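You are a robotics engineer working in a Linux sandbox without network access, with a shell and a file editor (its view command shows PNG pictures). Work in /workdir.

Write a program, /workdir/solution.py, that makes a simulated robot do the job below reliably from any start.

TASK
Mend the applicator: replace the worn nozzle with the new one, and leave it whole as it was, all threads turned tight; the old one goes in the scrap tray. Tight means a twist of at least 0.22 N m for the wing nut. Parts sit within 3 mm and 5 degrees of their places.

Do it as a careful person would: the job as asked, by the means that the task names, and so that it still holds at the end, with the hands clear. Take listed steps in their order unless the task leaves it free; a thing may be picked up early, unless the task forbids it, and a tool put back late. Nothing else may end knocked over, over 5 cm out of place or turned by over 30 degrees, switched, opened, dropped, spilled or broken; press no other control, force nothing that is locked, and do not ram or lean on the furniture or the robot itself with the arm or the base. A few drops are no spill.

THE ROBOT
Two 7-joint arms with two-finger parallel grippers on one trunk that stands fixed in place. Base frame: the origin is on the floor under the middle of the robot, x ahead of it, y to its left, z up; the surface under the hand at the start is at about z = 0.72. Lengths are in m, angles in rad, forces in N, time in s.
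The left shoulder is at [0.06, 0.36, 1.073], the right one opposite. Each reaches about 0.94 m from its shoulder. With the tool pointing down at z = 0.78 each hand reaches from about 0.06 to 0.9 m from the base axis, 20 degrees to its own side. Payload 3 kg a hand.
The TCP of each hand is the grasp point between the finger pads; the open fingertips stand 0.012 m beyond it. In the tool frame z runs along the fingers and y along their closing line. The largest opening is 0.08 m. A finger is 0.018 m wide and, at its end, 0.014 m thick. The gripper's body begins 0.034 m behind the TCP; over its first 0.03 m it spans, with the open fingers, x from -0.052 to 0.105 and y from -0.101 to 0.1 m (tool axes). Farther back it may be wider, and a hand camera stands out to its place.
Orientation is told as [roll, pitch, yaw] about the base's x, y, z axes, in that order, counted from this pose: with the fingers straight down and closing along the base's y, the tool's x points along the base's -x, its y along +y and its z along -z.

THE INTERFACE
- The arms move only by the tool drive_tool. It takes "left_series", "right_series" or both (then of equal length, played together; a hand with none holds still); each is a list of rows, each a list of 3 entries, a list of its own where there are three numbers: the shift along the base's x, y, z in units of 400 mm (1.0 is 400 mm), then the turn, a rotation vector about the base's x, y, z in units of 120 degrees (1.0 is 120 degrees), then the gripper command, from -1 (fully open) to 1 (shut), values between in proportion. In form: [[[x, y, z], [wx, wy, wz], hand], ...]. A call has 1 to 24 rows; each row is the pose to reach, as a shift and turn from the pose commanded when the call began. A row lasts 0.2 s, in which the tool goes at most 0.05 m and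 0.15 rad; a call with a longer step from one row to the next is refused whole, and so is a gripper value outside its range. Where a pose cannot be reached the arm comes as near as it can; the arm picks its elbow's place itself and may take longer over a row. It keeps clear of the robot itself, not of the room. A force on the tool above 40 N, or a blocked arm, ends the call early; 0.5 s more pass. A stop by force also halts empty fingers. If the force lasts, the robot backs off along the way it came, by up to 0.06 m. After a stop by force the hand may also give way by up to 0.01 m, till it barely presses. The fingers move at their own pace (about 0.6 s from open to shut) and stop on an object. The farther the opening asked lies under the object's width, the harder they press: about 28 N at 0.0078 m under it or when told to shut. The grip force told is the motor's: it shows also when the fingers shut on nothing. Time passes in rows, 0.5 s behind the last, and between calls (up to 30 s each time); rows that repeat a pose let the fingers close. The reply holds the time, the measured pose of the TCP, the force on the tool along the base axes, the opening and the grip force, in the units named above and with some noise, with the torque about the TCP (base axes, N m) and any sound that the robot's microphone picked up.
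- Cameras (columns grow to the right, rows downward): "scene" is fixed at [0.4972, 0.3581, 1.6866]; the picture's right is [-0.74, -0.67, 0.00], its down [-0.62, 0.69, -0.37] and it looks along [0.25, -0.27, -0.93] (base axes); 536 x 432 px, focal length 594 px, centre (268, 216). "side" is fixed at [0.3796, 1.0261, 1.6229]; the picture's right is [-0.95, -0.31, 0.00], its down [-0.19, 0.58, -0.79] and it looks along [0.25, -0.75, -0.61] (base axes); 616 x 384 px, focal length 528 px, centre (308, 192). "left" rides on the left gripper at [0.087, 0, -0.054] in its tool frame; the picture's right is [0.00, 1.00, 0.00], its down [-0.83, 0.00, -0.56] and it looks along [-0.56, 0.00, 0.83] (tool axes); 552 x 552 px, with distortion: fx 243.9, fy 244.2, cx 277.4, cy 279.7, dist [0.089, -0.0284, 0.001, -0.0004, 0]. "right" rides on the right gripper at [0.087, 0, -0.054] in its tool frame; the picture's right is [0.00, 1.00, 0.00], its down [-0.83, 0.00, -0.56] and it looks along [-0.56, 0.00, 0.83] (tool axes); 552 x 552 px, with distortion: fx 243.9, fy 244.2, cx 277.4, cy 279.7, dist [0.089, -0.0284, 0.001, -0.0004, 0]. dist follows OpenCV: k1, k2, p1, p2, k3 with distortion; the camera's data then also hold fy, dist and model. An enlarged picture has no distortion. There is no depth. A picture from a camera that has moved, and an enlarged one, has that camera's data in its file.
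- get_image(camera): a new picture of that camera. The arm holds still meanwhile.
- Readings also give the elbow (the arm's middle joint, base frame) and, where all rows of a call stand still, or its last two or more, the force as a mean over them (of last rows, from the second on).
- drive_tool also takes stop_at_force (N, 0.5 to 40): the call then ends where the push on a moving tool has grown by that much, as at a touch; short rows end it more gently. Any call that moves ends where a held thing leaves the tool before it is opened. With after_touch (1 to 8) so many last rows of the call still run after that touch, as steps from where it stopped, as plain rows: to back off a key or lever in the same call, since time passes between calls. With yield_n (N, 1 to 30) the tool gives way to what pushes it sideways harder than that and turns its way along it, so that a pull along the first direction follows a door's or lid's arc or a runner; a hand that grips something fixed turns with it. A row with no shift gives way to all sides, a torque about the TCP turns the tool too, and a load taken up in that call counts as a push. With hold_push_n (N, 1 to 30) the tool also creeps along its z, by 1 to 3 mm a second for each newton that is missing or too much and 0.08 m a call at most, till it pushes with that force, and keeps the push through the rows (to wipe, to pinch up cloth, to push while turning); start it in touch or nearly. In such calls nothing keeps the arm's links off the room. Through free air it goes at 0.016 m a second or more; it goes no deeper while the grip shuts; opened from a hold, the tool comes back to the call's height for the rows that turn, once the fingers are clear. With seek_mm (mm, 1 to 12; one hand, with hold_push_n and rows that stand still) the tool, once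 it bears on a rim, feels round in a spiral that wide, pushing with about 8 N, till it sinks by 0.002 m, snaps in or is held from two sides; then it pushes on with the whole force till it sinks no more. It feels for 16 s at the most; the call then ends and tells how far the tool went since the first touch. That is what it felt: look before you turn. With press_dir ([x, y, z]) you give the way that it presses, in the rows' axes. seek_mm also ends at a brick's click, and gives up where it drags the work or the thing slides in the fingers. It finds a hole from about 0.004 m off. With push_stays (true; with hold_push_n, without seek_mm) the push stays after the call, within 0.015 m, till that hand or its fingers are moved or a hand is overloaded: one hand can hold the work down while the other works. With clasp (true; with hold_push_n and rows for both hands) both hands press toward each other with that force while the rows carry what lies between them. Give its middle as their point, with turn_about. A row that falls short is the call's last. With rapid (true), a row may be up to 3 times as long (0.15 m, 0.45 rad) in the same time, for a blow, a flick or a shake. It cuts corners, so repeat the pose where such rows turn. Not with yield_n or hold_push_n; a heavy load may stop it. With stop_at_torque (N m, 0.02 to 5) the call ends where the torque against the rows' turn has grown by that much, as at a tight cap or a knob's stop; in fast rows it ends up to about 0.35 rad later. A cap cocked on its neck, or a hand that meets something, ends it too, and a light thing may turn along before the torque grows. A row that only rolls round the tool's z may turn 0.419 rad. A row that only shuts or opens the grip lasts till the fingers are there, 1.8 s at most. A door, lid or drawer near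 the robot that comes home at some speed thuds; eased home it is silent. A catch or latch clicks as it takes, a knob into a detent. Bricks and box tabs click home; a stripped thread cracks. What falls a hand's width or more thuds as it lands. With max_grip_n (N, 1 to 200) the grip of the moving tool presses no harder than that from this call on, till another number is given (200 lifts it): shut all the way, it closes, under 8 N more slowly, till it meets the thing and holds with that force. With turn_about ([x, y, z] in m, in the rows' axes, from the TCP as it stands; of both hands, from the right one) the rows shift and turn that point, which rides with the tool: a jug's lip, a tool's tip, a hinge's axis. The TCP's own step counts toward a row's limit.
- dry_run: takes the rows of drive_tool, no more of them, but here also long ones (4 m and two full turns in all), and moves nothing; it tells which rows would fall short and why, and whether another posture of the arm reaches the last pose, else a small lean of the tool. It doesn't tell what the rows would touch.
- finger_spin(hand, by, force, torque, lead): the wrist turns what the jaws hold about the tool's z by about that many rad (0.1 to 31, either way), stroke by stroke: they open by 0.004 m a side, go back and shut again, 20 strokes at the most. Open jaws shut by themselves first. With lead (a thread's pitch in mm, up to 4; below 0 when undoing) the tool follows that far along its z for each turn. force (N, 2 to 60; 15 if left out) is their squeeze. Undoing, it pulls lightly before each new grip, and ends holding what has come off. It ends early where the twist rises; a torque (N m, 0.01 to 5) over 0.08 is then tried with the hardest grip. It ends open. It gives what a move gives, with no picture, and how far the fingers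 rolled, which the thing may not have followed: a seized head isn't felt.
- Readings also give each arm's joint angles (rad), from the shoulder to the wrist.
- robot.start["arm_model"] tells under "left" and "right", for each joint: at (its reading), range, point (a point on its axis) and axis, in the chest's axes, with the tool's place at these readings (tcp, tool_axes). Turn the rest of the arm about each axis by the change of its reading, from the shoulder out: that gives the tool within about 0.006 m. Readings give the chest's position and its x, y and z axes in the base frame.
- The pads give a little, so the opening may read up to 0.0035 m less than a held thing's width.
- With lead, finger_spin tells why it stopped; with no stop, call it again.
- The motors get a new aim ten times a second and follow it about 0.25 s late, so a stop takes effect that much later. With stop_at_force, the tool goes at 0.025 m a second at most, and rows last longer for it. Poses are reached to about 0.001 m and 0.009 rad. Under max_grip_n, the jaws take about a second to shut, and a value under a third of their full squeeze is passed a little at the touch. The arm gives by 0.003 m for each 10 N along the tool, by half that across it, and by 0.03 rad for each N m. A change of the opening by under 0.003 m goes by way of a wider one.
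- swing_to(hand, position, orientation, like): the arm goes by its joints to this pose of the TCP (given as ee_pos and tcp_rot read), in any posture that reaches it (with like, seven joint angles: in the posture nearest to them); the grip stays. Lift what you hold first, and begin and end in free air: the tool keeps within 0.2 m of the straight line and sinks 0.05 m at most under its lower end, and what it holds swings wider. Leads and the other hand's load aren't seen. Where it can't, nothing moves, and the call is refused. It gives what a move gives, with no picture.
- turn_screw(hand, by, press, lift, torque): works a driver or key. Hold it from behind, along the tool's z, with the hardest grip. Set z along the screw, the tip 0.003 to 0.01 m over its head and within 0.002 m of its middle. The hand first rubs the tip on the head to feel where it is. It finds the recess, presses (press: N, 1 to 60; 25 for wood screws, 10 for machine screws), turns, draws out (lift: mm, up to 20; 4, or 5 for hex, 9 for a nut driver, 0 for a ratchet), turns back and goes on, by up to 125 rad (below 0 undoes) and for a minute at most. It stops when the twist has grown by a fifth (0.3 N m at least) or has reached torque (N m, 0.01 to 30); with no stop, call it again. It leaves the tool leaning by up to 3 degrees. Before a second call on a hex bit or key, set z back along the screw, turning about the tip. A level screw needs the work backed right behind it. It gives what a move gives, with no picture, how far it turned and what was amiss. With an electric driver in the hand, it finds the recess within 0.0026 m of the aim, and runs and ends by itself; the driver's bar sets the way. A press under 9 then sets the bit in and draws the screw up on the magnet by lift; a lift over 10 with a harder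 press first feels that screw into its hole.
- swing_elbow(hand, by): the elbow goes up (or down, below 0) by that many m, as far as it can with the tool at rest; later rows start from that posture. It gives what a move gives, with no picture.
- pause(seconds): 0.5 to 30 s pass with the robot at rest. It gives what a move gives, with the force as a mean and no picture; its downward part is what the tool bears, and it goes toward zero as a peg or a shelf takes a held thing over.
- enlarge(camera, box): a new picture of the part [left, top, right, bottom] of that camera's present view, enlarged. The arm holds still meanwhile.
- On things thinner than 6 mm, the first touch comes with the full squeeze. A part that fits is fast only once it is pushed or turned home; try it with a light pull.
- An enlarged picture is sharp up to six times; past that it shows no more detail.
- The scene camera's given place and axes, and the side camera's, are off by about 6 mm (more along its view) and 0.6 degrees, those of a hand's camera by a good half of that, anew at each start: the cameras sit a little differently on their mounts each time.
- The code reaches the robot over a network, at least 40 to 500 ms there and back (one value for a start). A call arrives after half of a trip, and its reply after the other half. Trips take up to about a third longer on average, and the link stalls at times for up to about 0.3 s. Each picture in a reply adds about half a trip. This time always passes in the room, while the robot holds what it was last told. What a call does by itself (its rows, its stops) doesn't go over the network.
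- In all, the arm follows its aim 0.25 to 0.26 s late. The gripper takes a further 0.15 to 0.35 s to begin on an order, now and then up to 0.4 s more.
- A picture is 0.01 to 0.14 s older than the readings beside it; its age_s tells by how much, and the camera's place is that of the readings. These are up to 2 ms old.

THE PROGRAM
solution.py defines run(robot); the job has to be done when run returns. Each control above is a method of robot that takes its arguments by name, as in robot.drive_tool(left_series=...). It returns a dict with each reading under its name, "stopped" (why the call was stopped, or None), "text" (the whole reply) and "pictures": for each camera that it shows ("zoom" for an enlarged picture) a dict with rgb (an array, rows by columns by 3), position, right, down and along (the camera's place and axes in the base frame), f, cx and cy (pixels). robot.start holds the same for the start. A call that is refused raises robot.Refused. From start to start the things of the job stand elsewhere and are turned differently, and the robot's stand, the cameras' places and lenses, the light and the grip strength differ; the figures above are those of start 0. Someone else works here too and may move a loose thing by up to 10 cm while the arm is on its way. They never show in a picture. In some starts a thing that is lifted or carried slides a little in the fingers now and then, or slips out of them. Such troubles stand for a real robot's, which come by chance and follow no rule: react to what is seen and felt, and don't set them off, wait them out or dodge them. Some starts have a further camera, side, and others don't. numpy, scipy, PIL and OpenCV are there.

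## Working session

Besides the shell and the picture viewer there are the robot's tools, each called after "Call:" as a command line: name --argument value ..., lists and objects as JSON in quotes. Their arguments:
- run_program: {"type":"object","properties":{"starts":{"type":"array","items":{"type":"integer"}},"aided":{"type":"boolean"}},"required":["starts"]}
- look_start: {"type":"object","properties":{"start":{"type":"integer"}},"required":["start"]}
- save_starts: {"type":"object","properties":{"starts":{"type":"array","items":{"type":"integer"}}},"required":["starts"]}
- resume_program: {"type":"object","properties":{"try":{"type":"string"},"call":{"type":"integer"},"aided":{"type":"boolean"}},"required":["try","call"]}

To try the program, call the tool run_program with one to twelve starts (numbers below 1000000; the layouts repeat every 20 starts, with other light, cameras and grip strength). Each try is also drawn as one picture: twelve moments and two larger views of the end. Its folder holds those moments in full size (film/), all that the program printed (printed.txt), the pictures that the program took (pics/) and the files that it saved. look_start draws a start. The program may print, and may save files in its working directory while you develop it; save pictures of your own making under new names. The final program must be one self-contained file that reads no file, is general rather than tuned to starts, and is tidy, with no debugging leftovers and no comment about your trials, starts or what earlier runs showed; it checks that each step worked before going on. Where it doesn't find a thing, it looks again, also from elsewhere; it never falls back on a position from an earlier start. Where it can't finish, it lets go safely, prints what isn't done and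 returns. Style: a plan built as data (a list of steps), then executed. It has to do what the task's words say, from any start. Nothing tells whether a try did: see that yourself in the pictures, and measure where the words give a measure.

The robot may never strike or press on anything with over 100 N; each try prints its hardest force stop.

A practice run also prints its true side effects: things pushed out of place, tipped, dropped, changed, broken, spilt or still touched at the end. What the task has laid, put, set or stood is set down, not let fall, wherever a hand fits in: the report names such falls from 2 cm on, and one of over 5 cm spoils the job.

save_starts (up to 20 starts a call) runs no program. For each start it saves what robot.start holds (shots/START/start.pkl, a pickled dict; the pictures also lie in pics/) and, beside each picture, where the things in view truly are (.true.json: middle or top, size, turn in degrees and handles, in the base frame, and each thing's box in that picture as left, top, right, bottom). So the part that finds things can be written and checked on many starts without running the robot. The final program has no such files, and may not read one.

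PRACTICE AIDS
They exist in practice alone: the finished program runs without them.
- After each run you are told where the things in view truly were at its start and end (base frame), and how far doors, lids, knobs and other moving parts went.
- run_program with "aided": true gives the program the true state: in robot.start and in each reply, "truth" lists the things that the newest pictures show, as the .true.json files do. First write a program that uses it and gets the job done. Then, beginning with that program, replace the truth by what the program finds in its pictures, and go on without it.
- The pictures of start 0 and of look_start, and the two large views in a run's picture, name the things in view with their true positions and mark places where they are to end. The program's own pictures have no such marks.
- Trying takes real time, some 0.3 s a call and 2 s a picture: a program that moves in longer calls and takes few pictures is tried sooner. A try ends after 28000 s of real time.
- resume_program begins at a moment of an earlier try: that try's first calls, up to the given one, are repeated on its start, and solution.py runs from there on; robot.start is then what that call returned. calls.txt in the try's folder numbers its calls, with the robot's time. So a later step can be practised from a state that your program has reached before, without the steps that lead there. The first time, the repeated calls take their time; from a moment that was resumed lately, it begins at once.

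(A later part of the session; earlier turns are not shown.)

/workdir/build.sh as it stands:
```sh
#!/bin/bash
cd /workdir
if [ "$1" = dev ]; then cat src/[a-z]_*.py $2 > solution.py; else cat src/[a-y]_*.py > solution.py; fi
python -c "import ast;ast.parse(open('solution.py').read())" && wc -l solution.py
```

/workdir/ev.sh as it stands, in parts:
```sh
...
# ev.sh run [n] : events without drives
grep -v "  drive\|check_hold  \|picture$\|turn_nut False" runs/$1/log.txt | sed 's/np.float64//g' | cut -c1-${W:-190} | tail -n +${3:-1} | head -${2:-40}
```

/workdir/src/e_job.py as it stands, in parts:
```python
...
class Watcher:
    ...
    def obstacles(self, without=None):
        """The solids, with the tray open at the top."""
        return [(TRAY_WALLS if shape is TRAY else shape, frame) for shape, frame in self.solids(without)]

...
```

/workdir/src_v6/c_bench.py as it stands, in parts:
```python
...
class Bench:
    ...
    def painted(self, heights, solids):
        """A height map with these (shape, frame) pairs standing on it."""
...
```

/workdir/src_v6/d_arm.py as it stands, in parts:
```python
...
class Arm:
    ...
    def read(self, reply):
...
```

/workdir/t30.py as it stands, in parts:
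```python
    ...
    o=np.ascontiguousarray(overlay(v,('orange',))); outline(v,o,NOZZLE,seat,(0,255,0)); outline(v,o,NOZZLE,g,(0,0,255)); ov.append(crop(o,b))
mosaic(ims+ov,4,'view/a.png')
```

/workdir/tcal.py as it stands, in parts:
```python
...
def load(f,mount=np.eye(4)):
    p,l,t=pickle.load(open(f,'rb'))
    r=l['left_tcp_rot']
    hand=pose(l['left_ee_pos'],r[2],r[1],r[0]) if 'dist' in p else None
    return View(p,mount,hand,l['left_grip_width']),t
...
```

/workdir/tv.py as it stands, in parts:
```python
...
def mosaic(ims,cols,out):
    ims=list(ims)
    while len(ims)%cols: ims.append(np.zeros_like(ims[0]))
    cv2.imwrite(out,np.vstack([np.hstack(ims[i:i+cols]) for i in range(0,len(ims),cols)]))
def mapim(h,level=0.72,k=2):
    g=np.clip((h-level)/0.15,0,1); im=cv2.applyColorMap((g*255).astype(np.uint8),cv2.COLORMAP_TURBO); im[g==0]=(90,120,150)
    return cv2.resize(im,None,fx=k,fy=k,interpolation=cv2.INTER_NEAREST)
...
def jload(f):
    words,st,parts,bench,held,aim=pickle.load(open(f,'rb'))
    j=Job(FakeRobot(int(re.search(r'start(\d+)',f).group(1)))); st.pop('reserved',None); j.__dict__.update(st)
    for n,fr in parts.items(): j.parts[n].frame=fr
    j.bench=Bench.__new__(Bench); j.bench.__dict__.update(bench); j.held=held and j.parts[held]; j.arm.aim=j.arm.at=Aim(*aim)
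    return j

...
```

View /workdir/runs/046_start110/film.png

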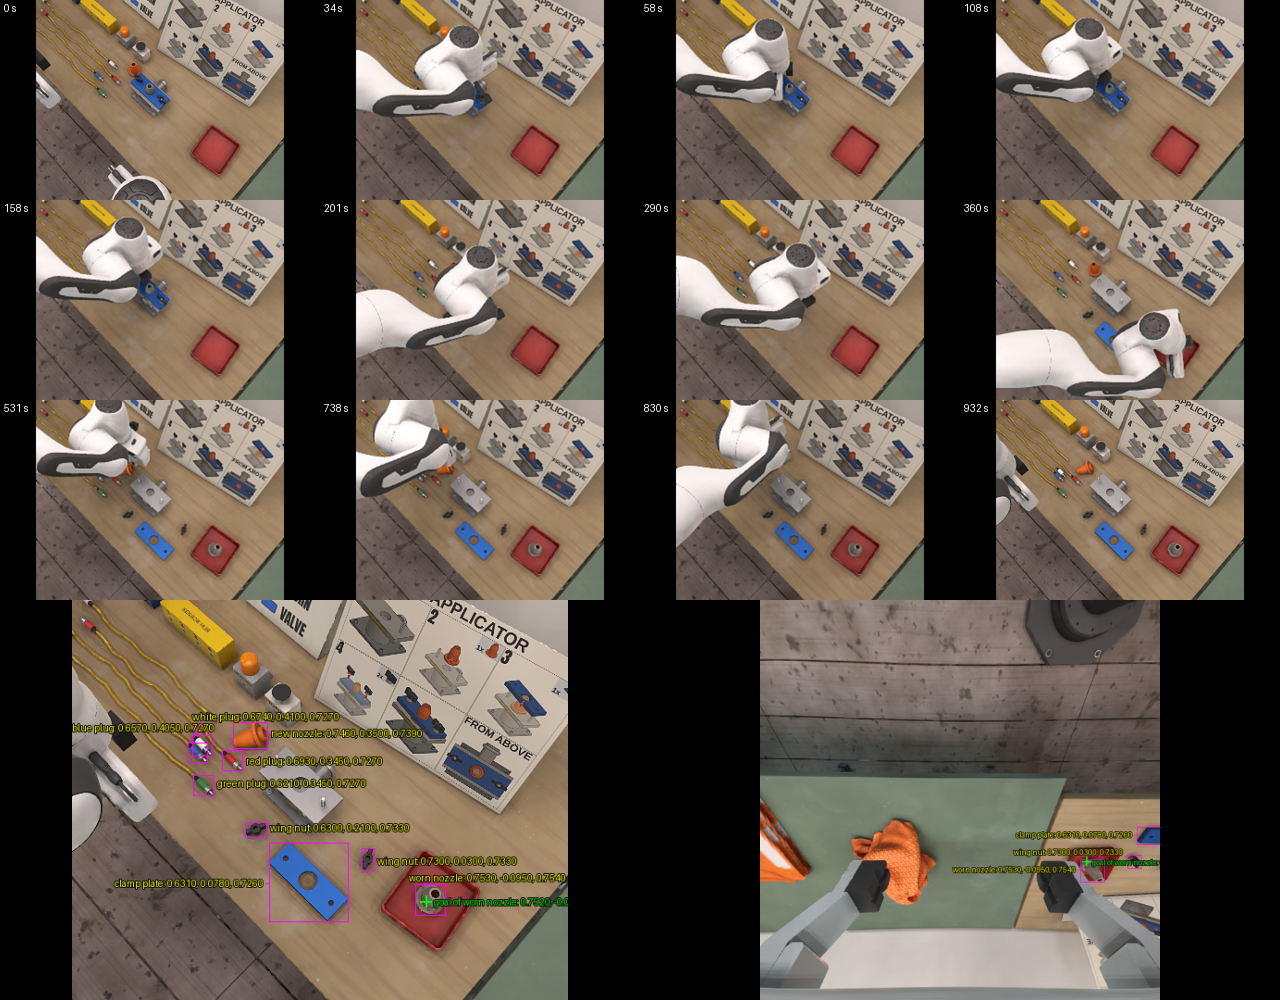

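```bash
cd /workdir && python - <<'E'
import glob,json,numpy as np
calls=[l.split() for l in open('runs/046_start110/calls.txt') if 'get_image' in l]
fs=[f for f in sorted(glob.glob('runs/046_start110/pics/*_left.json')) if '/000_' not in f]
print(len(calls),len(fs))
for c,f in zip(calls,fs):
    p=json.load(open(f)); print(c[0],c[1],f.split('/')[-1][:3],np.round(p['position'],3),np.round(p['along'],2))
E
cat src/z_dev.py; cat src/c_bench.py
```

```text
103 103
3 5.6 004 [0.494 0.321 1.062] [ 0.56  0.   -0.83]
5 8.1 006 [0.494 0.122 1.063] [ 0.56 -0.   -0.83]
7 10.6 008 [ 0.491 -0.079  1.063] [ 0.56 -0.   -0.83]
9 14.9 011 [0.689 0.084 1.04 ] [ 0.   -0.56 -0.83]
11 17.6 014 [0.73  0.333 1.042] [ 0.   -0.56 -0.83]
13 19.6 016 [0.732 0.283 0.935] [ 0.   -0.56 -0.83]
15 22.5 018 [0.655 0.239 0.935] [ 0.49 -0.27 -0.83]
17 25.4 021 [0.654 0.156 0.936] [ 0.49  0.27 -0.83]
19 28.1 024 [0.716 0.112 0.934] [ 0.09  0.55 -0.83]
24 36.8 030 [0.716 0.113 1.039] [ 0.1   0.55 -0.83]
26 39.3 033 [ 0.663 -0.082  1.04 ] [ 0.21  0.52 -0.83]
29 50.4 037 [0.734 0.341 0.898] [-0.   -0.56 -0.83]
76 169.6 099 [0.543 0.21  0.819] [ 0.56 -0.   -0.83]
81 176.5 104 [0.543 0.21  0.846] [ 0.56 -0.   -0.83]
83 180.9 107 [0.736 0.229 0.899] [-0.   -0.56 -0.83]
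130 301.3 162 [ 0.669 -0.033  0.819] [ 0.4   0.4  -0.83]
135 308.5 168 [ 0.668 -0.032  0.846] [ 0.4   0.4  -0.83]
137 314.2 170 [0.736 0.286 0.909] [-0.   -0.56 -0.83]
141 320.0 174 [0.735 0.286 0.854] [-0.   -0.56 -0.83]
146 329.5 180 [0.628 0.166 0.814] [ 0.   -0.56 -0.83]
151 336.4 185 [0.631 0.166 0.841] [ 0.   -0.56 -0.83]
160 357.0 195 [ 0.665 -0.048  0.818] [ 0.73 -0.42 -0.54]
169 369.6 205 [ 0.68  -0.024  0.828] [ 0.59 -0.59 -0.55]
176 388.2 213 [0.736 0.212 0.962] [ 0.03  0.56 -0.83]
178 392.4 215 [0.62  0.327 0.962] [ 0.56  0.04 -0.83]
180 396.5 217 [0.72  0.454 0.962] [ 0.11 -0.55 -0.83]
182 400.6 220 [0.859 0.371 0.962] [-0.53 -0.17 -0.83]
184 407.5 222 [0.844 0.352 0.884] [-0.54 -0.16 -0.83]
186 411.7 224 [0.732 0.424 0.912] [ 0.1  -0.55 -0.83]
188 415.8 226 [0.652 0.32  0.898] [ 0.56  0.03 -0.83]
190 420.0 228 [0.743 0.227 0.912] [ 0.04  0.56 -0.83]
197 447.0 236 [0.763 0.256 0.963] [-0.    0.56 -0.83]
199 451.2 238 [0.64  0.362 0.962] [ 0.56  0.07 -0.82]
201 455.4 240 [0.732 0.497 0.964] [ 0.14 -0.54 -0.83]
203 459.5 243 [0.876 0.424 0.962] [-0.52 -0.2  -0.83]
205 467.3 245 [0.836 0.382 0.872] [-0.53 -0.18 -0.83]
207 471.5 247 [0.726 0.444 0.913] [ 0.11 -0.55 -0.82]
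209 475.7 249 [0.65  0.343 0.873] [ 0.56  0.05 -0.83]
211 479.8 251 [0.742 0.255 0.913] [ 0.02  0.56 -0.83]
218 511.1 259 [0.719 0.205 0.962] [ 0.04  0.56 -0.83]
220 515.2 261 [0.605 0.321 0.962] [ 0.56  0.03 -0.83]
222 519.4 263 [0.706 0.448 0.963] [ 0.1  -0.55 -0.83]
224 523.5 265 [0.845 0.364 0.963] [-0.54 -0.16 -0.83]
226 531.5 268 [0.834 0.377 0.873] [-0.53 -0.18 -0.83]
228 535.7 270 [0.725 0.44  0.912] [ 0.11 -0.55 -0.82]
230 539.8 272 [0.649 0.338 0.872] [ 0.56  0.04 -0.83]
232 544.0 274 [0.74  0.25  0.912] [ 0.02  0.56 -0.83]
240 573.5 283 [0.716 0.2   0.963] [ 0.04  0.56 -0.83]
242 577.7 285 [0.603 0.317 0.964] [ 0.56  0.02 -0.83]
244 581.9 287 [0.706 0.443 0.962] [ 0.09 -0.56 -0.83]
246 586.0 289 [0.842 0.356 0.962] [-0.54 -0.16 -0.83]
248 594.5 292 [0.838 0.378 0.871] [-0.53 -0.18 -0.83]
250 598.6 294 [0.727 0.443 0.913] [ 0.12 -0.55 -0.83]
252 602.8 296 [0.651 0.342 0.871] [ 0.56  0.05 -0.83]
254 606.9 298 [0.742 0.254 0.914] [ 0.02  0.56 -0.83]
258 628.0 303 [0.742 0.227 0.964] [ 0.02  0.56 -0.83]
260 632.2 305 [0.624 0.339 0.962] [ 0.56  0.05 -0.83]
262 636.4 307 [0.72  0.469 0.962] [ 0.12 -0.55 -0.83]
264 640.5 309 [0.863 0.388 0.963] [-0.54 -0.18 -0.82]
266 648.4 311 [0.837 0.379 0.871] [-0.53 -0.18 -0.83]
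268 652.5 313 [0.727 0.444 0.911] [ 0.12 -0.55 -0.82]
270 656.7 315 [0.651 0.341 0.872] [ 0.56  0.05 -0.83]
272 660.9 318 [0.742 0.254 0.912] [ 0.02  0.56 -0.83]
276 680.6 322 [0.742 0.227 0.963] [ 0.02  0.56 -0.83]
278 684.8 324 [0.624 0.339 0.963] [ 0.56  0.05 -0.83]
280 688.9 326 [0.72  0.469 0.963] [ 0.12 -0.55 -0.83]
282 693.1 328 [0.862 0.39  0.963] [-0.53 -0.18 -0.83]
284 701.1 331 [0.835 0.379 0.875] [-0.53 -0.18 -0.83]
286 705.2 333 [0.726 0.443 0.912] [ 0.12 -0.55 -0.83]
288 709.4 335 [0.652 0.342 0.872] [ 0.56  0.05 -0.83]
290 713.5 337 [0.742 0.253 0.911] [ 0.02  0.57 -0.82]
294 734.0 341 [0.742 0.228 0.964] [ 0.02  0.56 -0.83]
296 738.1 344 [0.624 0.338 0.963] [ 0.56  0.05 -0.83]
298 742.3 346 [0.721 0.469 0.963] [ 0.11 -0.55 -0.83]
300 746.5 348 [0.862 0.388 0.962] [-0.53 -0.18 -0.83]
302 754.1 350 [0.837 0.379 0.872] [-0.53 -0.18 -0.83]
304 758.3 352 [0.727 0.444 0.912] [ 0.12 -0.55 -0.83]
306 762.4 354 [0.651 0.341 0.872] [ 0.56  0.05 -0.83]
308 766.6 356 [0.742 0.253 0.912] [ 0.02  0.56 -0.83]
312 785.2 361 [0.742 0.226 0.963] [ 0.02  0.56 -0.83]
314 789.3 363 [0.624 0.339 0.963] [ 0.56  0.05 -0.83]
316 793.5 365 [0.721 0.469 0.962] [ 0.12 -0.55 -0.83]
318 797.6 367 [0.862 0.389 0.963] [-0.53 -0.18 -0.83]
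320 804.1 369 [0.836 0.382 0.872] [-0.53 -0.18 -0.83]
322 808.2 371 [0.726 0.442 0.912] [ 0.11 -0.55 -0.83]
324 812.4 373 [0.651 0.342 0.872] [ 0.56  0.04 -0.83]
326 816.5 375 [0.742 0.254 0.912] [ 0.02  0.56 -0.83]
330 834.1 380 [0.743 0.226 0.963] [ 0.02  0.56 -0.83]
332 838.2 382 [0.624 0.338 0.963] [ 0.56  0.05 -0.83]
334 842.3 384 [0.722 0.47  0.962] [ 0.12 -0.55 -0.83]
336 846.5 386 [0.862 0.388 0.963] [-0.53 -0.18 -0.83]
338 853.1 388 [0.836 0.38  0.872] [-0.53 -0.19 -0.83]
340 857.3 390 [0.727 0.443 0.912] [ 0.12 -0.55 -0.83]
342 861.4 392 [0.651 0.341 0.871] [ 0.56  0.05 -0.83]
344 865.5 394 [0.742 0.254 0.913] [ 0.02  0.56 -0.83]
348 882.5 399 [0.74  0.226 0.963] [ 0.02  0.56 -0.83]
350 886.6 401 [0.624 0.34  0.963] [ 0.56  0.05 -0.83]
352 890.7 403 [0.721 0.469 0.962] [ 0.12 -0.55 -0.83]
354 894.9 405 [0.862 0.388 0.963] [-0.53 -0.18 -0.83]
356 901.3 407 [0.836 0.381 0.87 ] [-0.53 -0.18 -0.83]
358 905.5 409 [0.726 0.442 0.913] [ 0.12 -0.55 -0.82]
360 909.6 411 [0.651 0.341 0.872] [ 0.56  0.04 -0.83]
362 913.8 413 [0.743 0.254 0.914] [ 0.02  0.56 -0.83]


# ======== development logging ========
import pickle as _pk, time as _time
_plain_run = run
NAMES={'left nut':'wing nut','right nut':'wing nut'}
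SKIP=()
RESUME=None
EXPERIMENT=None
STOP_AFTER=None
LOST=None
FIRST=None
THREAD=40.8
CASES=()
MAXCALLS=1300
MAXCPU=1500
CALL=None
DROPS=None      # function(spy, rows) -> row index at which to let go, or None
KEEP=('correction','applicator','seats','undone','thread','on_stud','mount','grip','bumps','wood','width','firm')
class Budget(Exception): pass
class Spy:
    def __init__(s, r):
        s.r=r; s.start=r.start; s.Refused=r.Refused; s.n=0; s.truth=r.start.get('truth'); s.t=0; s.log=open('log.txt','w'); s.np=0; s.last={}; s.step=''
    def say(s,*a): print(f'[{s.n} {s.t:.0f}s]',*a,file=s.log,flush=True)
    def get_image(s,**k):
        s.n+=1; r=s.r.get_image(**k); s.truth=r.get('truth',s.truth); s.np+=1
        p=dict(r['pictures'][k['camera']]); 
        cv2.imwrite(f'v{s.n:03d}.jpg',p['rgb'][:,:,::-1],[1,95]); del p['rgb']
        j=s.job
        _pk.dump(dict(pic=p,truth=s.truth,mount=j.mount,corr=j.correction,opening=j.arm.at.opening,app=j.applicator,parts={n:q.frame for n,q in j.parts.items()},lost=[n for n,q in j.parts.items() if q.lost],held=j.held and j.held.name,grip=j.grip),open(f'v{s.n:03d}.pkl','wb'))
        s.say('picture'); return r
    def drive_tool(s,**k):
        at=DROPS(s,k) if DROPS and s.job.held and 'left_series' in k else None
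        if at is not None:
            rows=k['left_series']; s.say('INJECT DROP',s.job.held.name,at,len(rows))
            for r in rows[at:at+3]: r[2]=float(max(1-(s.job.width+0.022)/0.04,-1))
            rows=rows[:at+3]; k['left_series']=(rows+[[rows[-1][0],rows[-1][1],1.0]]*2)[:24]
        s.n+=1; r=s.r.drive_tool(**k); s.truth=r.get('truth',s.truth); s.t=r['time_s']
        s.watch()
        if at is not None: r['stopped']='the held thing left the tool; the commanded pose is now the measured one'
        extra=[x[:150] for x in r['text'].split('\n') if not x.startswith(('left_','right_','chest','time_s','stops so','left joints allow','right joints allow'))]
        extra.insert(0,np.round(r['left_joint angles'],1).tolist())
        if s.n>MAXCALLS or _time.process_time()>MAXCPU: s.say('BUDGET'); raise Budget
        s.say('  drive',len(k.get('left_series',[])),{a:b for a,b in k.items() if 'series' not in a} or '',r['left_ee_pos'],r['left_tcp_rot'],'F',r['left_wrist_force'],'T',r['left_wrist_torque'][2],'w',r['left_grip_width'],extra or '')
        return r
    def swing_to(s,**k):
        s.n+=1; r=s.r.swing_to(**k); s.t=r['time_s']; s.say('  SWING',r['left_ee_pos'],r['left_tcp_rot'],np.round(r['left_joint angles'],1).tolist(),r['stopped']); return r
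    def watch(s):
        j=s.job; held=j.held and NAMES.get(j.held.name,j.held.name)
        for t in s.truth or []:
            n=t['name']; c=np.array(t.get('centre',t.get('top')))
            if n=='wing nut': continue
            if n in s.last and n!=held and np.linalg.norm(c-s.last[n])>0.004: s.say('MOVED',n,s.last[n],'->',c,t.get('yaw'),t.get('tilt'))
            s.last[n]=c
    def err(s,part):
        if part is None or part.frame is None: return ''
        c=carry(part.frame,part.kind.middle); out=f'{part.name} at {np.round(c,4)} yaw {np.degrees(heading(part.frame)):.1f} lean {np.degrees(lean(part.frame)):.1f}'
        T=[t for t in s.truth or [] if t['name']==NAMES.get(part.name,part.name)]
        if T:
            t=min(T,key=lambda t:np.linalg.norm(t['centre']-c))
            out+=f" | err {np.round((c-t['centre'])*1000,1)} true yaw {t['yaw']} tilt {t['tilt']}"
        return out
def _wrap(cls,name,spy):
    f=getattr(cls,name)
    def g(self,*a,**k):
        part=next((x for x in a if isinstance(x,Part)),None) or self.held; t0=_time.process_time()
        try: r=f(self,*a,**k)
        except Trouble as t: spy.say(name,'TROUBLE',t); raise
        if name=='sightings': spy.say(name,part.name,f'{_time.process_time()-t0:.1f}s',[(round(float(s),2),np.round(part.kind.centre(fr),3).tolist(),round(np.degrees(lean(fr)))) for s,fr in r[:5]]); return r
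        if name=='best_move':
            if r.grip is None: return r
            h0=part.frame@r.grip.frame; h1=r.place@r.grip.frame; d=lambda h: np.round(np.degrees(self.arm.aim_for(h,0)[3:6])).tolist()
            spy.say(name,part.name,f'{_time.process_time()-t0:.1f}s cost {r.cost:.1f}/{r.crowding:.1f} w {r.grip.width:.3f}',np.round(h0[:3,3],3),d(h0),'->',np.round(h1[:3,3],3),d(h1),'tilt',round(np.degrees(lean(r.place)))); return r
        spy.say(name,r if isinstance(r,(bool,np.bool_)) else '',spy.err(part),f'agree {spy.ag:.2f}' if name in('confirm',) else '', 'inhand '+str(np.round(inv(self.grip)[:3,3]*1000,1)) if name in('check_grip','take') and self.held else '', np.round(self.seats[part.name][:2,3],4) if name=='turn_nut' else '')
        return r
    setattr(cls,name,g)
def run(robot):
    global agreement
    spy=Spy(robot); spy.ag=spy.sc=0; globals()['SPY']=spy
    if CASES:
        import re as _re
        def far(c):
            l=[l for l in open('/workdir/runs/'+c[0].split('/')[0]+'/log.txt') if l.startswith(f'[{c[2]} ') and '  drive' in l][0]
            return np.linalg.norm(np.array(eval(_re.search(r'\[0\.[^]]*\]',l).group(0)))-robot.start['left_ee_pos'])
        globals().update(zip(('RESUME','LOST','CALL','FIRST','STOP_AFTER'),min(CASES,key=far)))
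    if RESUME:
        import re as _re
        base=_pk.load(open('/workdir/shots/%d/start.pkl'%(int(_re.search(r'start(\d+)',RESUME).group(1))%20),'rb'))
        spy.start={**base,**robot.start,'pictures':base['pictures']}; globals()['BASE']=base
        spy.n=int(_re.search(r'state(\d+)',RESUME).group(1))
    for n in ('confirm','examine','search','sightings','best_move','take','drag_clear','check_grip','release','see_wings','turn_nut','check_hold'): _wrap(Job,n,spy)
    ag=agreement
    def agreement(*a): spy.ag=ag(*a); return spy.ag
    init=Job.__init__
    def init2(self,r):
        init(self,r); spy.job=self
        if RESUME:
            words,st,parts,bench,held,aim=_pk.load(open('/workdir/runs/'+RESUME+'.pkl','rb'))
            src=st.pop('src',RESUME.split('/')[0]); spy.src=src
            for n in st.pop('lost',[]): self.parts[n].lost=True
            self.thread.update(st.pop('thread'))
            st.pop('reserved',None); self.__dict__.update(st)
            if 'nozzle' in self.seats: self.seats['new nozzle']=self.seats['worn nozzle']=self.seats['nozzle']
            for n,fr in parts.items(): self.parts[n].frame=fr
            self.bench=Bench.__new__(Bench); self.bench.__dict__.update(bench); self.held=held and self.parts[held]; self.arm.aim=Aim(*aim)
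            self.arm.read(r.start); self.arm.first_joints=np.array(BASE['left_joint angles'])
            if self.held and not self.width: self.width,self.firm=self.arm.at.opening,True
            words=words.replace('put the left nut aside','unscrew the left nut and put it aside').replace('put the right nut aside','unscrew the right nut and put it aside')
            ws=[s.words for s in PLAN]
            if EXPERIMENT is None: del PLAN[:ws.index(FIRST) if FIRST else ws.index(words)+1]
            if LOST:
                self.arm.aim=self.arm.at; self.held=None; p=self.parts[LOST]; p.lost=True; p.frame=pose(self.arm.at[:3],heading(p.frame)); spy.n=CALL
                if LOST in self.thread and not self.thread[LOST]: self.thread[LOST]=self.undone[LOST]=THREAD
                self.on_stud.discard(LOST); self.recover()
    Job.__init__=init2
    global carry_out
    co=carry_out
    def carry_out(job,step):
        spy.say('=====',step.words); spy.step=step.words; r=co(job,step)
        st={k:v for k,v in job.__dict__.items() if k in KEEP}; st['lost']=[n for n,p in job.parts.items() if p.lost]
        if RESUME: st['src']=spy.src
        _pk.dump((step.words,st,{n:p.frame for n,p in job.parts.items()},job.bench and job.bench.__dict__,job.held and job.held.name,tuple(job.arm.aim)),open(f'state{spy.n:03d}.pkl','wb'))
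        return r
    import builtins
    globals()['print']=lambda *a,**k: None if str(a[0]).startswith('done:') else builtins.print(*a,**k)
    if EXPERIMENT:
        job=Job(spy); EXPERIMENT(job); return
    for i,s in enumerate(PLAN):
        if SKIP and s.words.startswith(SKIP): PLAN[i]=Step(s.words,(lambda job,*a: job.leave_nut()) if s.words.startswith('run the') else (lambda job,*a: None))
    if STOP_AFTER: del PLAN[[s.words for s in PLAN].index(STOP_AFTER)+1:]
    try: _plain_run(spy)
    except Budget: print('BUDGET USED UP')


# ---------------------------------------------------------------- the height map

def surface_points(xs, ys, z, spacing=0.008):
    """Points spread over a level rectangle."""
    return box(*[np.linspace(low, high, 2 + int((high - low) / spacing)) for low, high in (xs, ys)], (z,))


HAND_BODY = np.vstack([surface_points((-0.032, 0.032), (-0.102, 0.102), 0.034),
                       surface_points((-0.064, 0.040), (-0.025, 0.025), 0.038),
                       surface_points((-0.080, 0.052), (-0.025, 0.025), 0.044),
                       surface_points((-0.096, -0.080), (-0.025, 0.025), 0.049),
                       surface_points((-0.108, 0.055), (-0.030, 0.030), 0.064, 0.02),
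                       turned((0.10, 0.06), (0.15, 0.06), (0.20, 0.07))])
WRIST = np.vstack([turned((-0.06, 0.035), (-0.025, 0.065))[::2], -0.07 * UP])


def hand_points(opening, width):
    """Points on the hand's underside, in its own frame, with the room that the fingertips need to close to a width."""
    gap = opening / 2
    finger = np.vstack([surface_points((-0.009, 0.009), (width / 2, gap + 0.014), -0.012),
                        surface_points((-0.010, 0.010), (gap, gap + 0.020), 0.009),
                        surface_points((-0.011, 0.011), (gap, gap + 0.026), 0.022)])
    return np.vstack([HAND_BODY, finger, finger * [1, -1, 1]])


class Grip(NamedTuple):
    frame: np.ndarray   # the hand's pose in the part's frame
    width: float        # of the part between the pads
    opening: float      # of the fingers on their way down
    extra: float        # a cost for being askew, end to end, off the middle or shallow


def grips_at(kind, hands, plays=(0.017,)):
    """The Grips for these hand poses in a part's frame, the fingers being wider than the part by one of the plays."""
    for hand in hands:
        x, y, z = carry(inv(hand), kind.points).T
        pinched, passed = y[(np.abs(x) < 0.009) & (z > -0.0105)], y[(np.abs(x) < 0.014) & (z > -0.014)]
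        if len(pinched) < 8 or z.max() > 0.032:
            continue
        middle = (pinched.min() + pinched.max()) / 2
        line = np.abs(hand[:3, 1])
        skew = np.arccos(min(line.max() if kind.period == PI else max(line[2], np.hypot(*line[:2])), 1))
        extra = 4 * skew + 3 * line[2] + 25 * abs(hand[0, 3]) + 100 * max(0.006 - z.max(), 0)
        for play in plays:
            opening = 2 * np.abs(passed - middle).max() + play
            if opening < 0.086:
                narrow = 150 * (0.017 - play)
                yield Grip(hand @ pose((0, middle, 0)), np.ptp(pinched), min(opening, 0.08), extra + narrow)


def usual_grips(kind):
    """The ways to hold an upright part so that its pose in the hand is well known."""
    return list(grips_at(kind, [pose(UP * kind.grip_height, spin, pitch)
                                for spin in kind.spins for pitch in kind.grip_pitches]))


def makeshift_grips(kind, frame, ways=16):
    """Grips on a part in any pose, the fingers closing on its tilt axis or on level lines turned from that."""
    x, y, _ = tilt_axis(frame)
    hands = [pose(carry(frame, (shift, 0, kind.grip_height)) + UP * lift, np.arctan2(-x, y) + yaw, pitch)
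             for shift, lift in kind.grip_shifts for yaw in np.arange(ways) * 2 * PI / ways
             for pitch in np.radians([-34, -24, -12, 0, 12, 24, 35, 44, 52])]
    points = hand_points(0.0, 0.0)
    lacks = [max(kind.bottom(frame) + 0.002 - carry(hand, points)[:, 2].min(), 0) for hand in hands]
    hands = [inv(frame) @ shifted(hand, UP * lack) for hand, lack in zip(hands, lacks)]
    return list(grips_at(kind, hands, (0.017, 0.007)))


def presses(kind, frame):
    """Ways to set the shut fingertips on top of a part, as Grips."""
    points = carry(frame, kind.points)
    top = points[points[:, 2] > points[:, 2].max() - 0.003].mean(0)
    return [Grip(inv(frame) @ pose(top, yaw, pitch) @ pose((-0.006 * np.sign(pitch), aside, 0.012)), 0.0, 0.0,
                 abs(pitch) + 80 * abs(aside))
            for yaw in np.arange(16) * PI / 8 for pitch in np.radians([-24, -6, 0, 6, 24, 44])
            for aside in (-0.009, 0.0, 0.009)]


def wood_mask(view):
    """The pixels that surely show the bench top."""
    other = cv2.medianBlur((~COLOURS['wood'](*view.tones, view.steel)).astype(np.uint8), 3) | view.blind
    return widened(~widened(other, 5), 4)


class Bench:
    """Where the bench is bare, and how tall the things on it are at most."""
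    CELL = 0.005
    CORNER = np.array([0.35, -0.50])
    CELLS = (150, 260)
    WALL, SLOPE = 0.04, 1.8     # above a wall of this height, a broad thing rises at this slope at most

    def __init__(self, views, level, solids):
        """Carve away the space through which the bench top shows; leave out the known solids."""
        self.level = level
        self.spots = self.CORNER + self.CELL * np.moveaxis(np.indices(self.CELLS), 0, 2)
        wood = [wood_mask(view) for view in views]
        tall, footing = np.zeros(self.CELLS), None
        for height in np.arange(0.002, 0.2, 0.008):
            asked = (tall > height - 0.004) | (height < self.WALL)
            points = np.column_stack([self.spots[asked], np.full(asked.sum(), level + height)])
            asked[asked] = ~np.any([view.at(mask, points) for view, mask in zip(views, wood)], axis=0)
            tall[asked] = height + 0.008
            footing = asked if footing is None else footing
        pieces, _ = ndimage.label(ndimage.binary_opening(~footing, iterations=2))
        top = pieces == 1 + np.argmax(np.bincount(pieces.ravel())[1:])
        specks, _ = ndimage.label(footing)
        footing &= np.bincount(specks.ravel())[specks] > 8
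        known = widened(self.painted(np.zeros(self.CELLS), solids) > 0, 3)
        inward = self.CELL * ndimage.distance_transform_edt(ndimage.binary_closing(footing & ~known, iterations=2))
        broad = self.CELL * ndimage.distance_transform_edt(inward < 0.06) < 0.09
        slim = np.interp(ndimage.maximum_filter(inward, 9), [0.008, 0.015], [self.WALL, 0.11])
        tall = np.minimum(tall, np.where(broad, self.WALL + self.SLOPE * inward, slim))
        tall = np.where(known | ~widened(footing, 4), 0, tall)
        self.off = ~np.maximum.accumulate(top, axis=0)
        self.ground = level + np.where(self.off, 0.02, tall)

    def painted(self, heights, solids):
        """A height map with these (shape, frame) pairs standing on it."""
        for shape, frame in solids:
            for piece in shape:
                points = carry(frame, piece)
                cells = np.round((points[:, 1::-1] - self.CORNER[::-1]) / self.CELL * 16).astype(np.int32)
                cover = cv2.fillConvexPoly(np.zeros(self.CELLS, np.uint8), cv2.convexHull(cells), 1, shift=4)
                heights = np.where(cover, np.maximum(heights, points[:, 2].max()), heights)
        return heights

    def padded(self, solids, pad):
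        """The heights with the solids, and everything wider by pad."""
        size = 2 * round(pad / self.CELL) + 1
        return cv2.dilate(self.painted(self.ground, solids), cv2.getStructuringElement(cv2.MORPH_ELLIPSE, (size, size)))

    def lookup(self, grid, points):
        cells = np.clip(np.round((points[..., :2] - self.CORNER) / self.CELL).astype(int), 0, np.array(self.CELLS) - 1)
        return grid[cells[..., 0], cells[..., 1]]

    def room(self, heights, frames, points, wrists):
        """For each frame, the least height above the map of its points and of the wrist that goes with it."""
        placed = np.concatenate([points @ frames[:, :3, :3].transpose(0, 2, 1) + frames[:, None, :3, 3],
                                 WRIST + wrists[:, None]], axis=1)
        return (placed[..., 2] - self.lookup(heights, placed)).min(1)
```

```bash
cd /workdir && cat > exp/nozzle.py <<'E'
STOP_AFTER='fit the new nozzle'
MAXCALLS=245
E
./build.sh dev exp/nozzle.py
```

```text
1977 solution.py
```

Call:
run_program --starts '[110,90]' --aided true

```text
start 110: the program ran to its end; ended at 455 s after 208 calls; force stops 0; side effects: none; picture: runs/047_start110/film.png
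truly, at the start (base frame, m): new nozzle middle [0.77, 0.322, 0.75], turned -6.0 degrees; clamp plate middle [0.735, 0.2, 0.794], turned -90.0 degrees; wing nut middle [0.735, 0.256, 0.813], turned -90.0 degrees; wing nut middle [0.735, 0.144, 0.813], turned -90.0 degrees; worn nozzle middle [0.735, 0.2, 0.803], turned -90.0 degrees; scrap top [0.752, -0.095, 0.724], turned -83.0 degrees; green plug middle [0.621, 0.345, 0.727], turned 1.0 degrees; blue plug middle [0.657, 0.405, 0.727], turned 1.0 degrees; red plug middle [0.693, 0.345, 0.727], turned 1.0 degrees; scrap tray middle [0.752, -0.095, 0.735], turned -83.0 degrees; white plug middle [0.729, 0.405, 0.727], turned 1.0 degrees
truly, at the end (base frame, m): new nozzle middle [0.735, 0.199, 0.803], turned -78.0 degrees; clamp plate middle [0.63, 0.069, 0.726], turned -90.0 degrees; wing nut middle [0.63, 0.21, 0.733], turned -22.0 degrees; wing nut middle [0.73, 0.031, 0.733], turned 23.0 degrees; worn nozzle middle [0.74, -0.09, 0.754], turned -90.0 degrees; scrap top [0.752, -0.095, 0.724], turned -83.0 degrees; green plug middle [0.621, 0.345, 0.727], turned 1.0 degrees; blue plug middle [0.657, 0.405, 0.727], turned 1.0 degrees; red plug middle [0.693, 0.345, 0.727], turned 1.0 degrees; white plug middle [0.729, 0.405, 0.727], turned 1.0 degrees

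start 90: the program ran to its end; ended at 390 s after 186 calls; force stops 0; side effects: none; picture: runs/047_start90/film.png
truly, at the start (base frame, m): new nozzle middle [0.77, 0.322, 0.75], turned -6.0 degrees; clamp plate middle [0.735, 0.2, 0.794], turned -90.0 degrees; wing nut middle [0.735, 0.256, 0.813], turned -90.0 degrees; wing nut middle [0.735, 0.144, 0.813], turned -90.0 degrees; worn nozzle middle [0.735, 0.2, 0.803], turned -90.0 degrees; scrap top [0.752, -0.095, 0.724], turned -83.0 degrees; scrap tray middle [0.752, -0.095, 0.735], turned -83.0 degrees; green plug middle [0.621, 0.345, 0.727], turned 1.0 degrees; blue plug middle [0.657, 0.405, 0.727], turned 1.0 degrees; red plug middle [0.693, 0.345, 0.727], turned 1.0 degrees
truly, at the end (base frame, m): new nozzle middle [0.736, 0.199, 0.803], turned -75.0 degrees; clamp plate middle [0.63, 0.069, 0.726], turned -89.0 degrees; wing nut middle [0.629, 0.21, 0.733], turned -22.0 degrees; wing nut middle [0.73, 0.03, 0.733], turned 23.0 degrees; worn nozzle middle [0.741, -0.089, 0.754], turned -90.0 degrees; scrap top [0.752, -0.095, 0.724], turned -83.0 degrees; green plug middle [0.621, 0.345, 0.727], turned 1.0 degrees; blue plug middle [0.657, 0.405, 0.727], turned 1.0 degrees; red plug middle [0.693, 0.345, 0.727], turned 1.0 degrees; white plug middle [0.729, 0.405, 0.727], turned 1.0 degrees
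```

```bash
cd /workdir && for s in 110 90; do echo "## $s"; grep -v "  drive\|check_hold  \|picture$\|turn_nut" runs/047_start$s/log.txt | sed 's/np.float64//g' | awk '/===== put the worn/{p=1} p' | cut -c1-200; done; sed -n 168,177p runs/046_start110/calls.txt; ls runs/047_start110/*.pkl | grep state
```

```text
## 110
[151 336s] ===== put the worn nozzle in the scrap tray
[151 336s] best_move worn nozzle 0.2s cost 0.8/0.3 w 0.032 [0.735 0.2   0.807] [-45.0, -15.0, -0.0] -> [ 0.742 -0.09   0.758] [-45.0, -15.0, 0.0] tilt 0
[156 349s] take  worn nozzle at [0.7354 0.1995 0.8327] yaw -90.2 lean 0.3 | err [ 0.4 -0.5 -0.3] true yaw -90.0 tilt 0  inhand [ -8.9  -0.  -33.1] 
[156 349s] best_move worn nozzle 0.0s cost 0.5/0.0 w 0.031 [0.735 0.2   0.836] [-45.0, -15.0, 0.0] -> [ 0.742 -0.09   0.758] [-45.0, -15.0, -0.0] tilt 0
[160 357s] confirm True scrap tray at [ 0.7512 -0.0968  0.7351] yaw 96.6 lean 0.0 | err [-0.8 -1.8  0.1] true yaw -83.0 tilt 0 agree 0.96  
[160 357s] best_move worn nozzle 0.0s cost 0.5/0.0 w 0.031 [ 0.743 -0.09   0.804] [-45.0, -15.0, -0.0] -> [ 0.741 -0.09   0.758] [-45.0, -15.0, -0.0] tilt 0
[163 360s] check_grip  worn nozzle at [ 0.7416 -0.0898  0.7932] yaw -90.2 lean 0.3 | err [-0.4  0.2  0.2] true yaw -90.0 tilt 0  inhand [ -8.9  -0.  -33.1] 
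[167 367s] release  worn nozzle at [ 0.7417 -0.0895  0.7544] yaw -90.3 lean 0.3 | err [1.7 0.5 0.4] true yaw -90.0 tilt 0   
[169 368s] confirm True worn nozzle at [ 0.7396 -0.0898  0.7546] yaw -91.8 lean 0.0 | err [-0.4  0.2  0.6] true yaw -90.0 tilt 0 agree 0.97  
[169 368s] ===== fit the new nozzle
[169 368s] best_move new nozzle 0.2s cost 13.4/13.1 w 0.032 [0.77  0.322 0.754] [30.0, -15.0, -0.0] -> [0.735 0.2   0.807] [-45.0, -15.0, 0.0] tilt 0
[169 368s] best_move new nozzle 0.3s cost 9.0/3.9 w 0.032 [0.77  0.322 0.761] [22.0, -12.0, 0.0] -> [0.65  0.26  0.761] [23.0, -12.0, -0.0] tilt 0
[171 375s] confirm True new nozzle at [0.7687 0.3213 0.7506] yaw -3.8 lean 0.0 | err [-1.3 -0.7  0.6] true yaw -6.0 tilt 0 agree 0.97  
[175 384s] best_move new nozzle 0.0s cost 5.1/0.0 w 0.031 [0.768 0.321 0.792] [19.0, -12.0, 0.0] -> [0.65  0.26  0.762] [23.0, -12.0, -0.0] tilt 0
[178 393s] check_grip  new nozzle at [0.6497 0.2606 0.7873] yaw 0.4 lean 0.2 | err [-1.3 -0.4  0.3] true yaw -2.0 tilt 0  inhand [ -8.8  -0.  -41.3] 
[181 399s] release  new nozzle at [0.6506 0.2597 0.7508] yaw 0.3 lean 0.2 | err [-1.4 -0.3 -0.2] true yaw -2.0 tilt 0   
[190 416s] sightings new nozzle 4.4s [(0.95, [0.652, 0.26, 0.751], 0), (0.95, [0.652, 0.26, 0.751], 0), (0.95, [0.652, 0.26, 0.751], 0), (0.95, [0.652, 0.26, 0.751], 0), (0.94, [0.652, 0.26, 0.75], 0)
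[190 416s] examine True new nozzle at [0.6519 0.2595 0.7506] yaw 0.2 lean 0.0 | err [-0.1 -0.5 -0.4] true yaw -2.0 tilt 0   
[190 416s] best_move new nozzle 0.2s cost 0.1/0.0 w 0.032 [0.652 0.26  0.754] [30.0, 0.0, -0.0] -> [0.735 0.2   0.807] [-45.0, 0.0, 0.0] tilt 0
[193 430s] confirm True new nozzle at [0.6517 0.2595 0.7506] yaw -1.0 lean 0.0 | err [-0.3 -0.5 -0.4] true yaw -2.0 tilt 0 agree 0.97  
[198 439s] take  new nozzle at [0.6526 0.2595 0.7798] yaw 0.2 lean 0.1 | err [-0.4 -0.5 -0.2] true yaw -2.0 tilt 0  inhand [  0.    0.  -33.7] 
[198 439s] best_move new nozzle 0.0s cost 0.0/0.0 w 0.031 [0.653 0.26  0.783] [30.0, -0.0, -0.0] -> [0.735 0.2   0.807] [-45.0, 0.0, 0.0] tilt 0
[202 445s] check_grip  new nozzle at [0.7364 0.2003 0.8375] yaw -75.2 lean 0.1 | err [0.4 0.3 0.5] true yaw -78.0 tilt 0  inhand [  0.    0.  -33.7] 
[205 450s] release  new nozzle at [0.7348 0.1994 0.8035] yaw -75.2 lean 0.1 | err [-0.2  0.4  0.5] true yaw -78.0 tilt 0   
[207 452s] confirm True new nozzle at [0.7341 0.1994 0.8036] yaw -74.2 lean 0.0 | err [-0.9  0.4  0.6] true yaw -78.0 tilt 0 agree 0.99  
[207 452s] ===== withdraw the hand
## 90
[151 329s] ===== put the worn nozzle in the scrap tray
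[151 329s] best_move worn nozzle 0.2s cost 0.8/0.3 w 0.032 [0.734 0.2   0.807] [-45.0, -15.0, 0.0] -> [ 0.742 -0.088  0.758] [-45.0, -15.0, 0.0] tilt 0
[156 342s] take  worn nozzle at [0.7338 0.2005 0.8332] yaw -90.1 lean 0.0 | err [-0.2  0.5  0.2] true yaw -90.0 tilt 0  inhand [ -8.7   0.  -32.5] 
[156 342s] best_move worn nozzle 0.0s cost 0.5/0.0 w 0.031 [0.734 0.2   0.836] [-45.0, -15.0, -0.0] -> [ 0.742 -0.088  0.758] [-45.0, -15.0, 0.0] tilt 0
[160 349s] confirm True scrap tray at [ 0.7512 -0.0952  0.7351] yaw -83.2 lean 0.0 | err [-0.8 -0.2  0.1] true yaw -83.0 tilt 0 agree 0.96  
[160 349s] best_move worn nozzle 0.0s cost 0.5/0.0 w 0.031 [ 0.742 -0.088  0.803] [-45.0, -15.0, -0.0] -> [ 0.741 -0.089  0.758] [-45.0, -15.0, 0.0] tilt 0
[163 352s] check_grip  worn nozzle at [ 0.7413 -0.0894  0.7925] yaw -90.1 lean 0.0 | err [-0.7  0.6  0.5] true yaw -90.0 tilt 0  inhand [ -8.7   0.  -32.5] 
[167 359s] release  worn nozzle at [ 0.741  -0.0886  0.7545] yaw -90.1 lean 0.0 | err [0.  0.4 0.5] true yaw -90.0 tilt 0   
[169 361s] confirm True worn nozzle at [ 0.7403 -0.0882  0.7546] yaw -90.8 lean 0.0 | err [-0.7  0.8  0.6] true yaw -90.0 tilt 0 agree 0.98  
[169 361s] ===== fit the new nozzle
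[169 361s] best_move new nozzle 0.2s cost 4.5/4.4 w 0.032 [0.769 0.322 0.754] [24.0, -7.0, 0.0] -> [0.734 0.2   0.807] [-45.0, -8.0, -0.0] tilt 0
[171 365s] confirm True new nozzle at [0.7684 0.3224 0.7506] yaw -2.2 lean 0.0 | err [-1.6  0.4  0.6] true yaw -6.0 tilt 0 agree 0.97  
[176 374s] take  new nozzle at [0.7683 0.3227 0.7799] yaw -6.2 lean 0.3 | err [-1.7 -0.3 -0.1] true yaw -7.0 tilt 0  inhand [ -4.5   0.  -34. ] 
[176 374s] best_move new nozzle 0.0s cost 0.2/0.0 w 0.031 [0.768 0.323 0.784] [24.0, -7.0, 0.0] -> [0.734 0.2   0.807] [-45.0, -8.0, -0.0] tilt 0
[180 380s] check_grip  new nozzle at [0.7337 0.1999 0.8379] yaw -74.9 lean 0.3 | err [-1.3  0.9 -0.1] true yaw -75.0 tilt 1  inhand [ -4.5  -0.  -34. ] 
[183 385s] release  new nozzle at [0.7343 0.2002 0.8037] yaw -74.9 lean 0.2 | err [-1.7  1.2  0.7] true yaw -75.0 tilt 0   
[185 387s] confirm True new nozzle at [0.7344 0.1997 0.8036] yaw -74.1 lean 0.0 | err [-1.6  0.7  0.6] true yaw -75.0 tilt 0 agree 0.99  
[185 387s] ===== withdraw the hand
168 369.4 s drive_tool
169 369.6 s get_image
170 377.4 s drive_tool
171 379.8 s drive_tool
172 382.1 s drive_tool
173 383.5 s drive_tool
174 384.6 s drive_tool
175 388.1 s drive_tool
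176 388.2 s get_image
177 392.2 s drive_tool
runs/047_start110/state001.pkl
runs/047_start110/state026.pkl
runs/047_start110/state081.pkl
runs/047_start110/state135.pkl
runs/047_start110/state151.pkl
runs/047_start110/state169.pkl
runs/047_start110/state207.pkl
runs/047_start110/state208.pkl
```

```bash
cd /workdir && cat > t32.py <<'E'
exec(open('tv.py').read())
ims=[cv2.resize(cv2.imread(f'runs/046_start110/pics/{n:03d}_left.png')[:400,76:476],(330,330)) for n in (37,213,215,224,236,247,259,270)]
for s in (110,90):
    j=jload(f'runs/047_start{s}/state169.pkl'); b=j.bench
    m=mapim(b.painted(b.ground,j.obstacles())[55:121,130:196],k=5); cv2.putText(m,str(s),(4,14),0,0.5,(255,255,255),1); ims.append(m)
mosaic(ims,4,'view/a.png')
E
python t32.py
```

```text
(no output)
```

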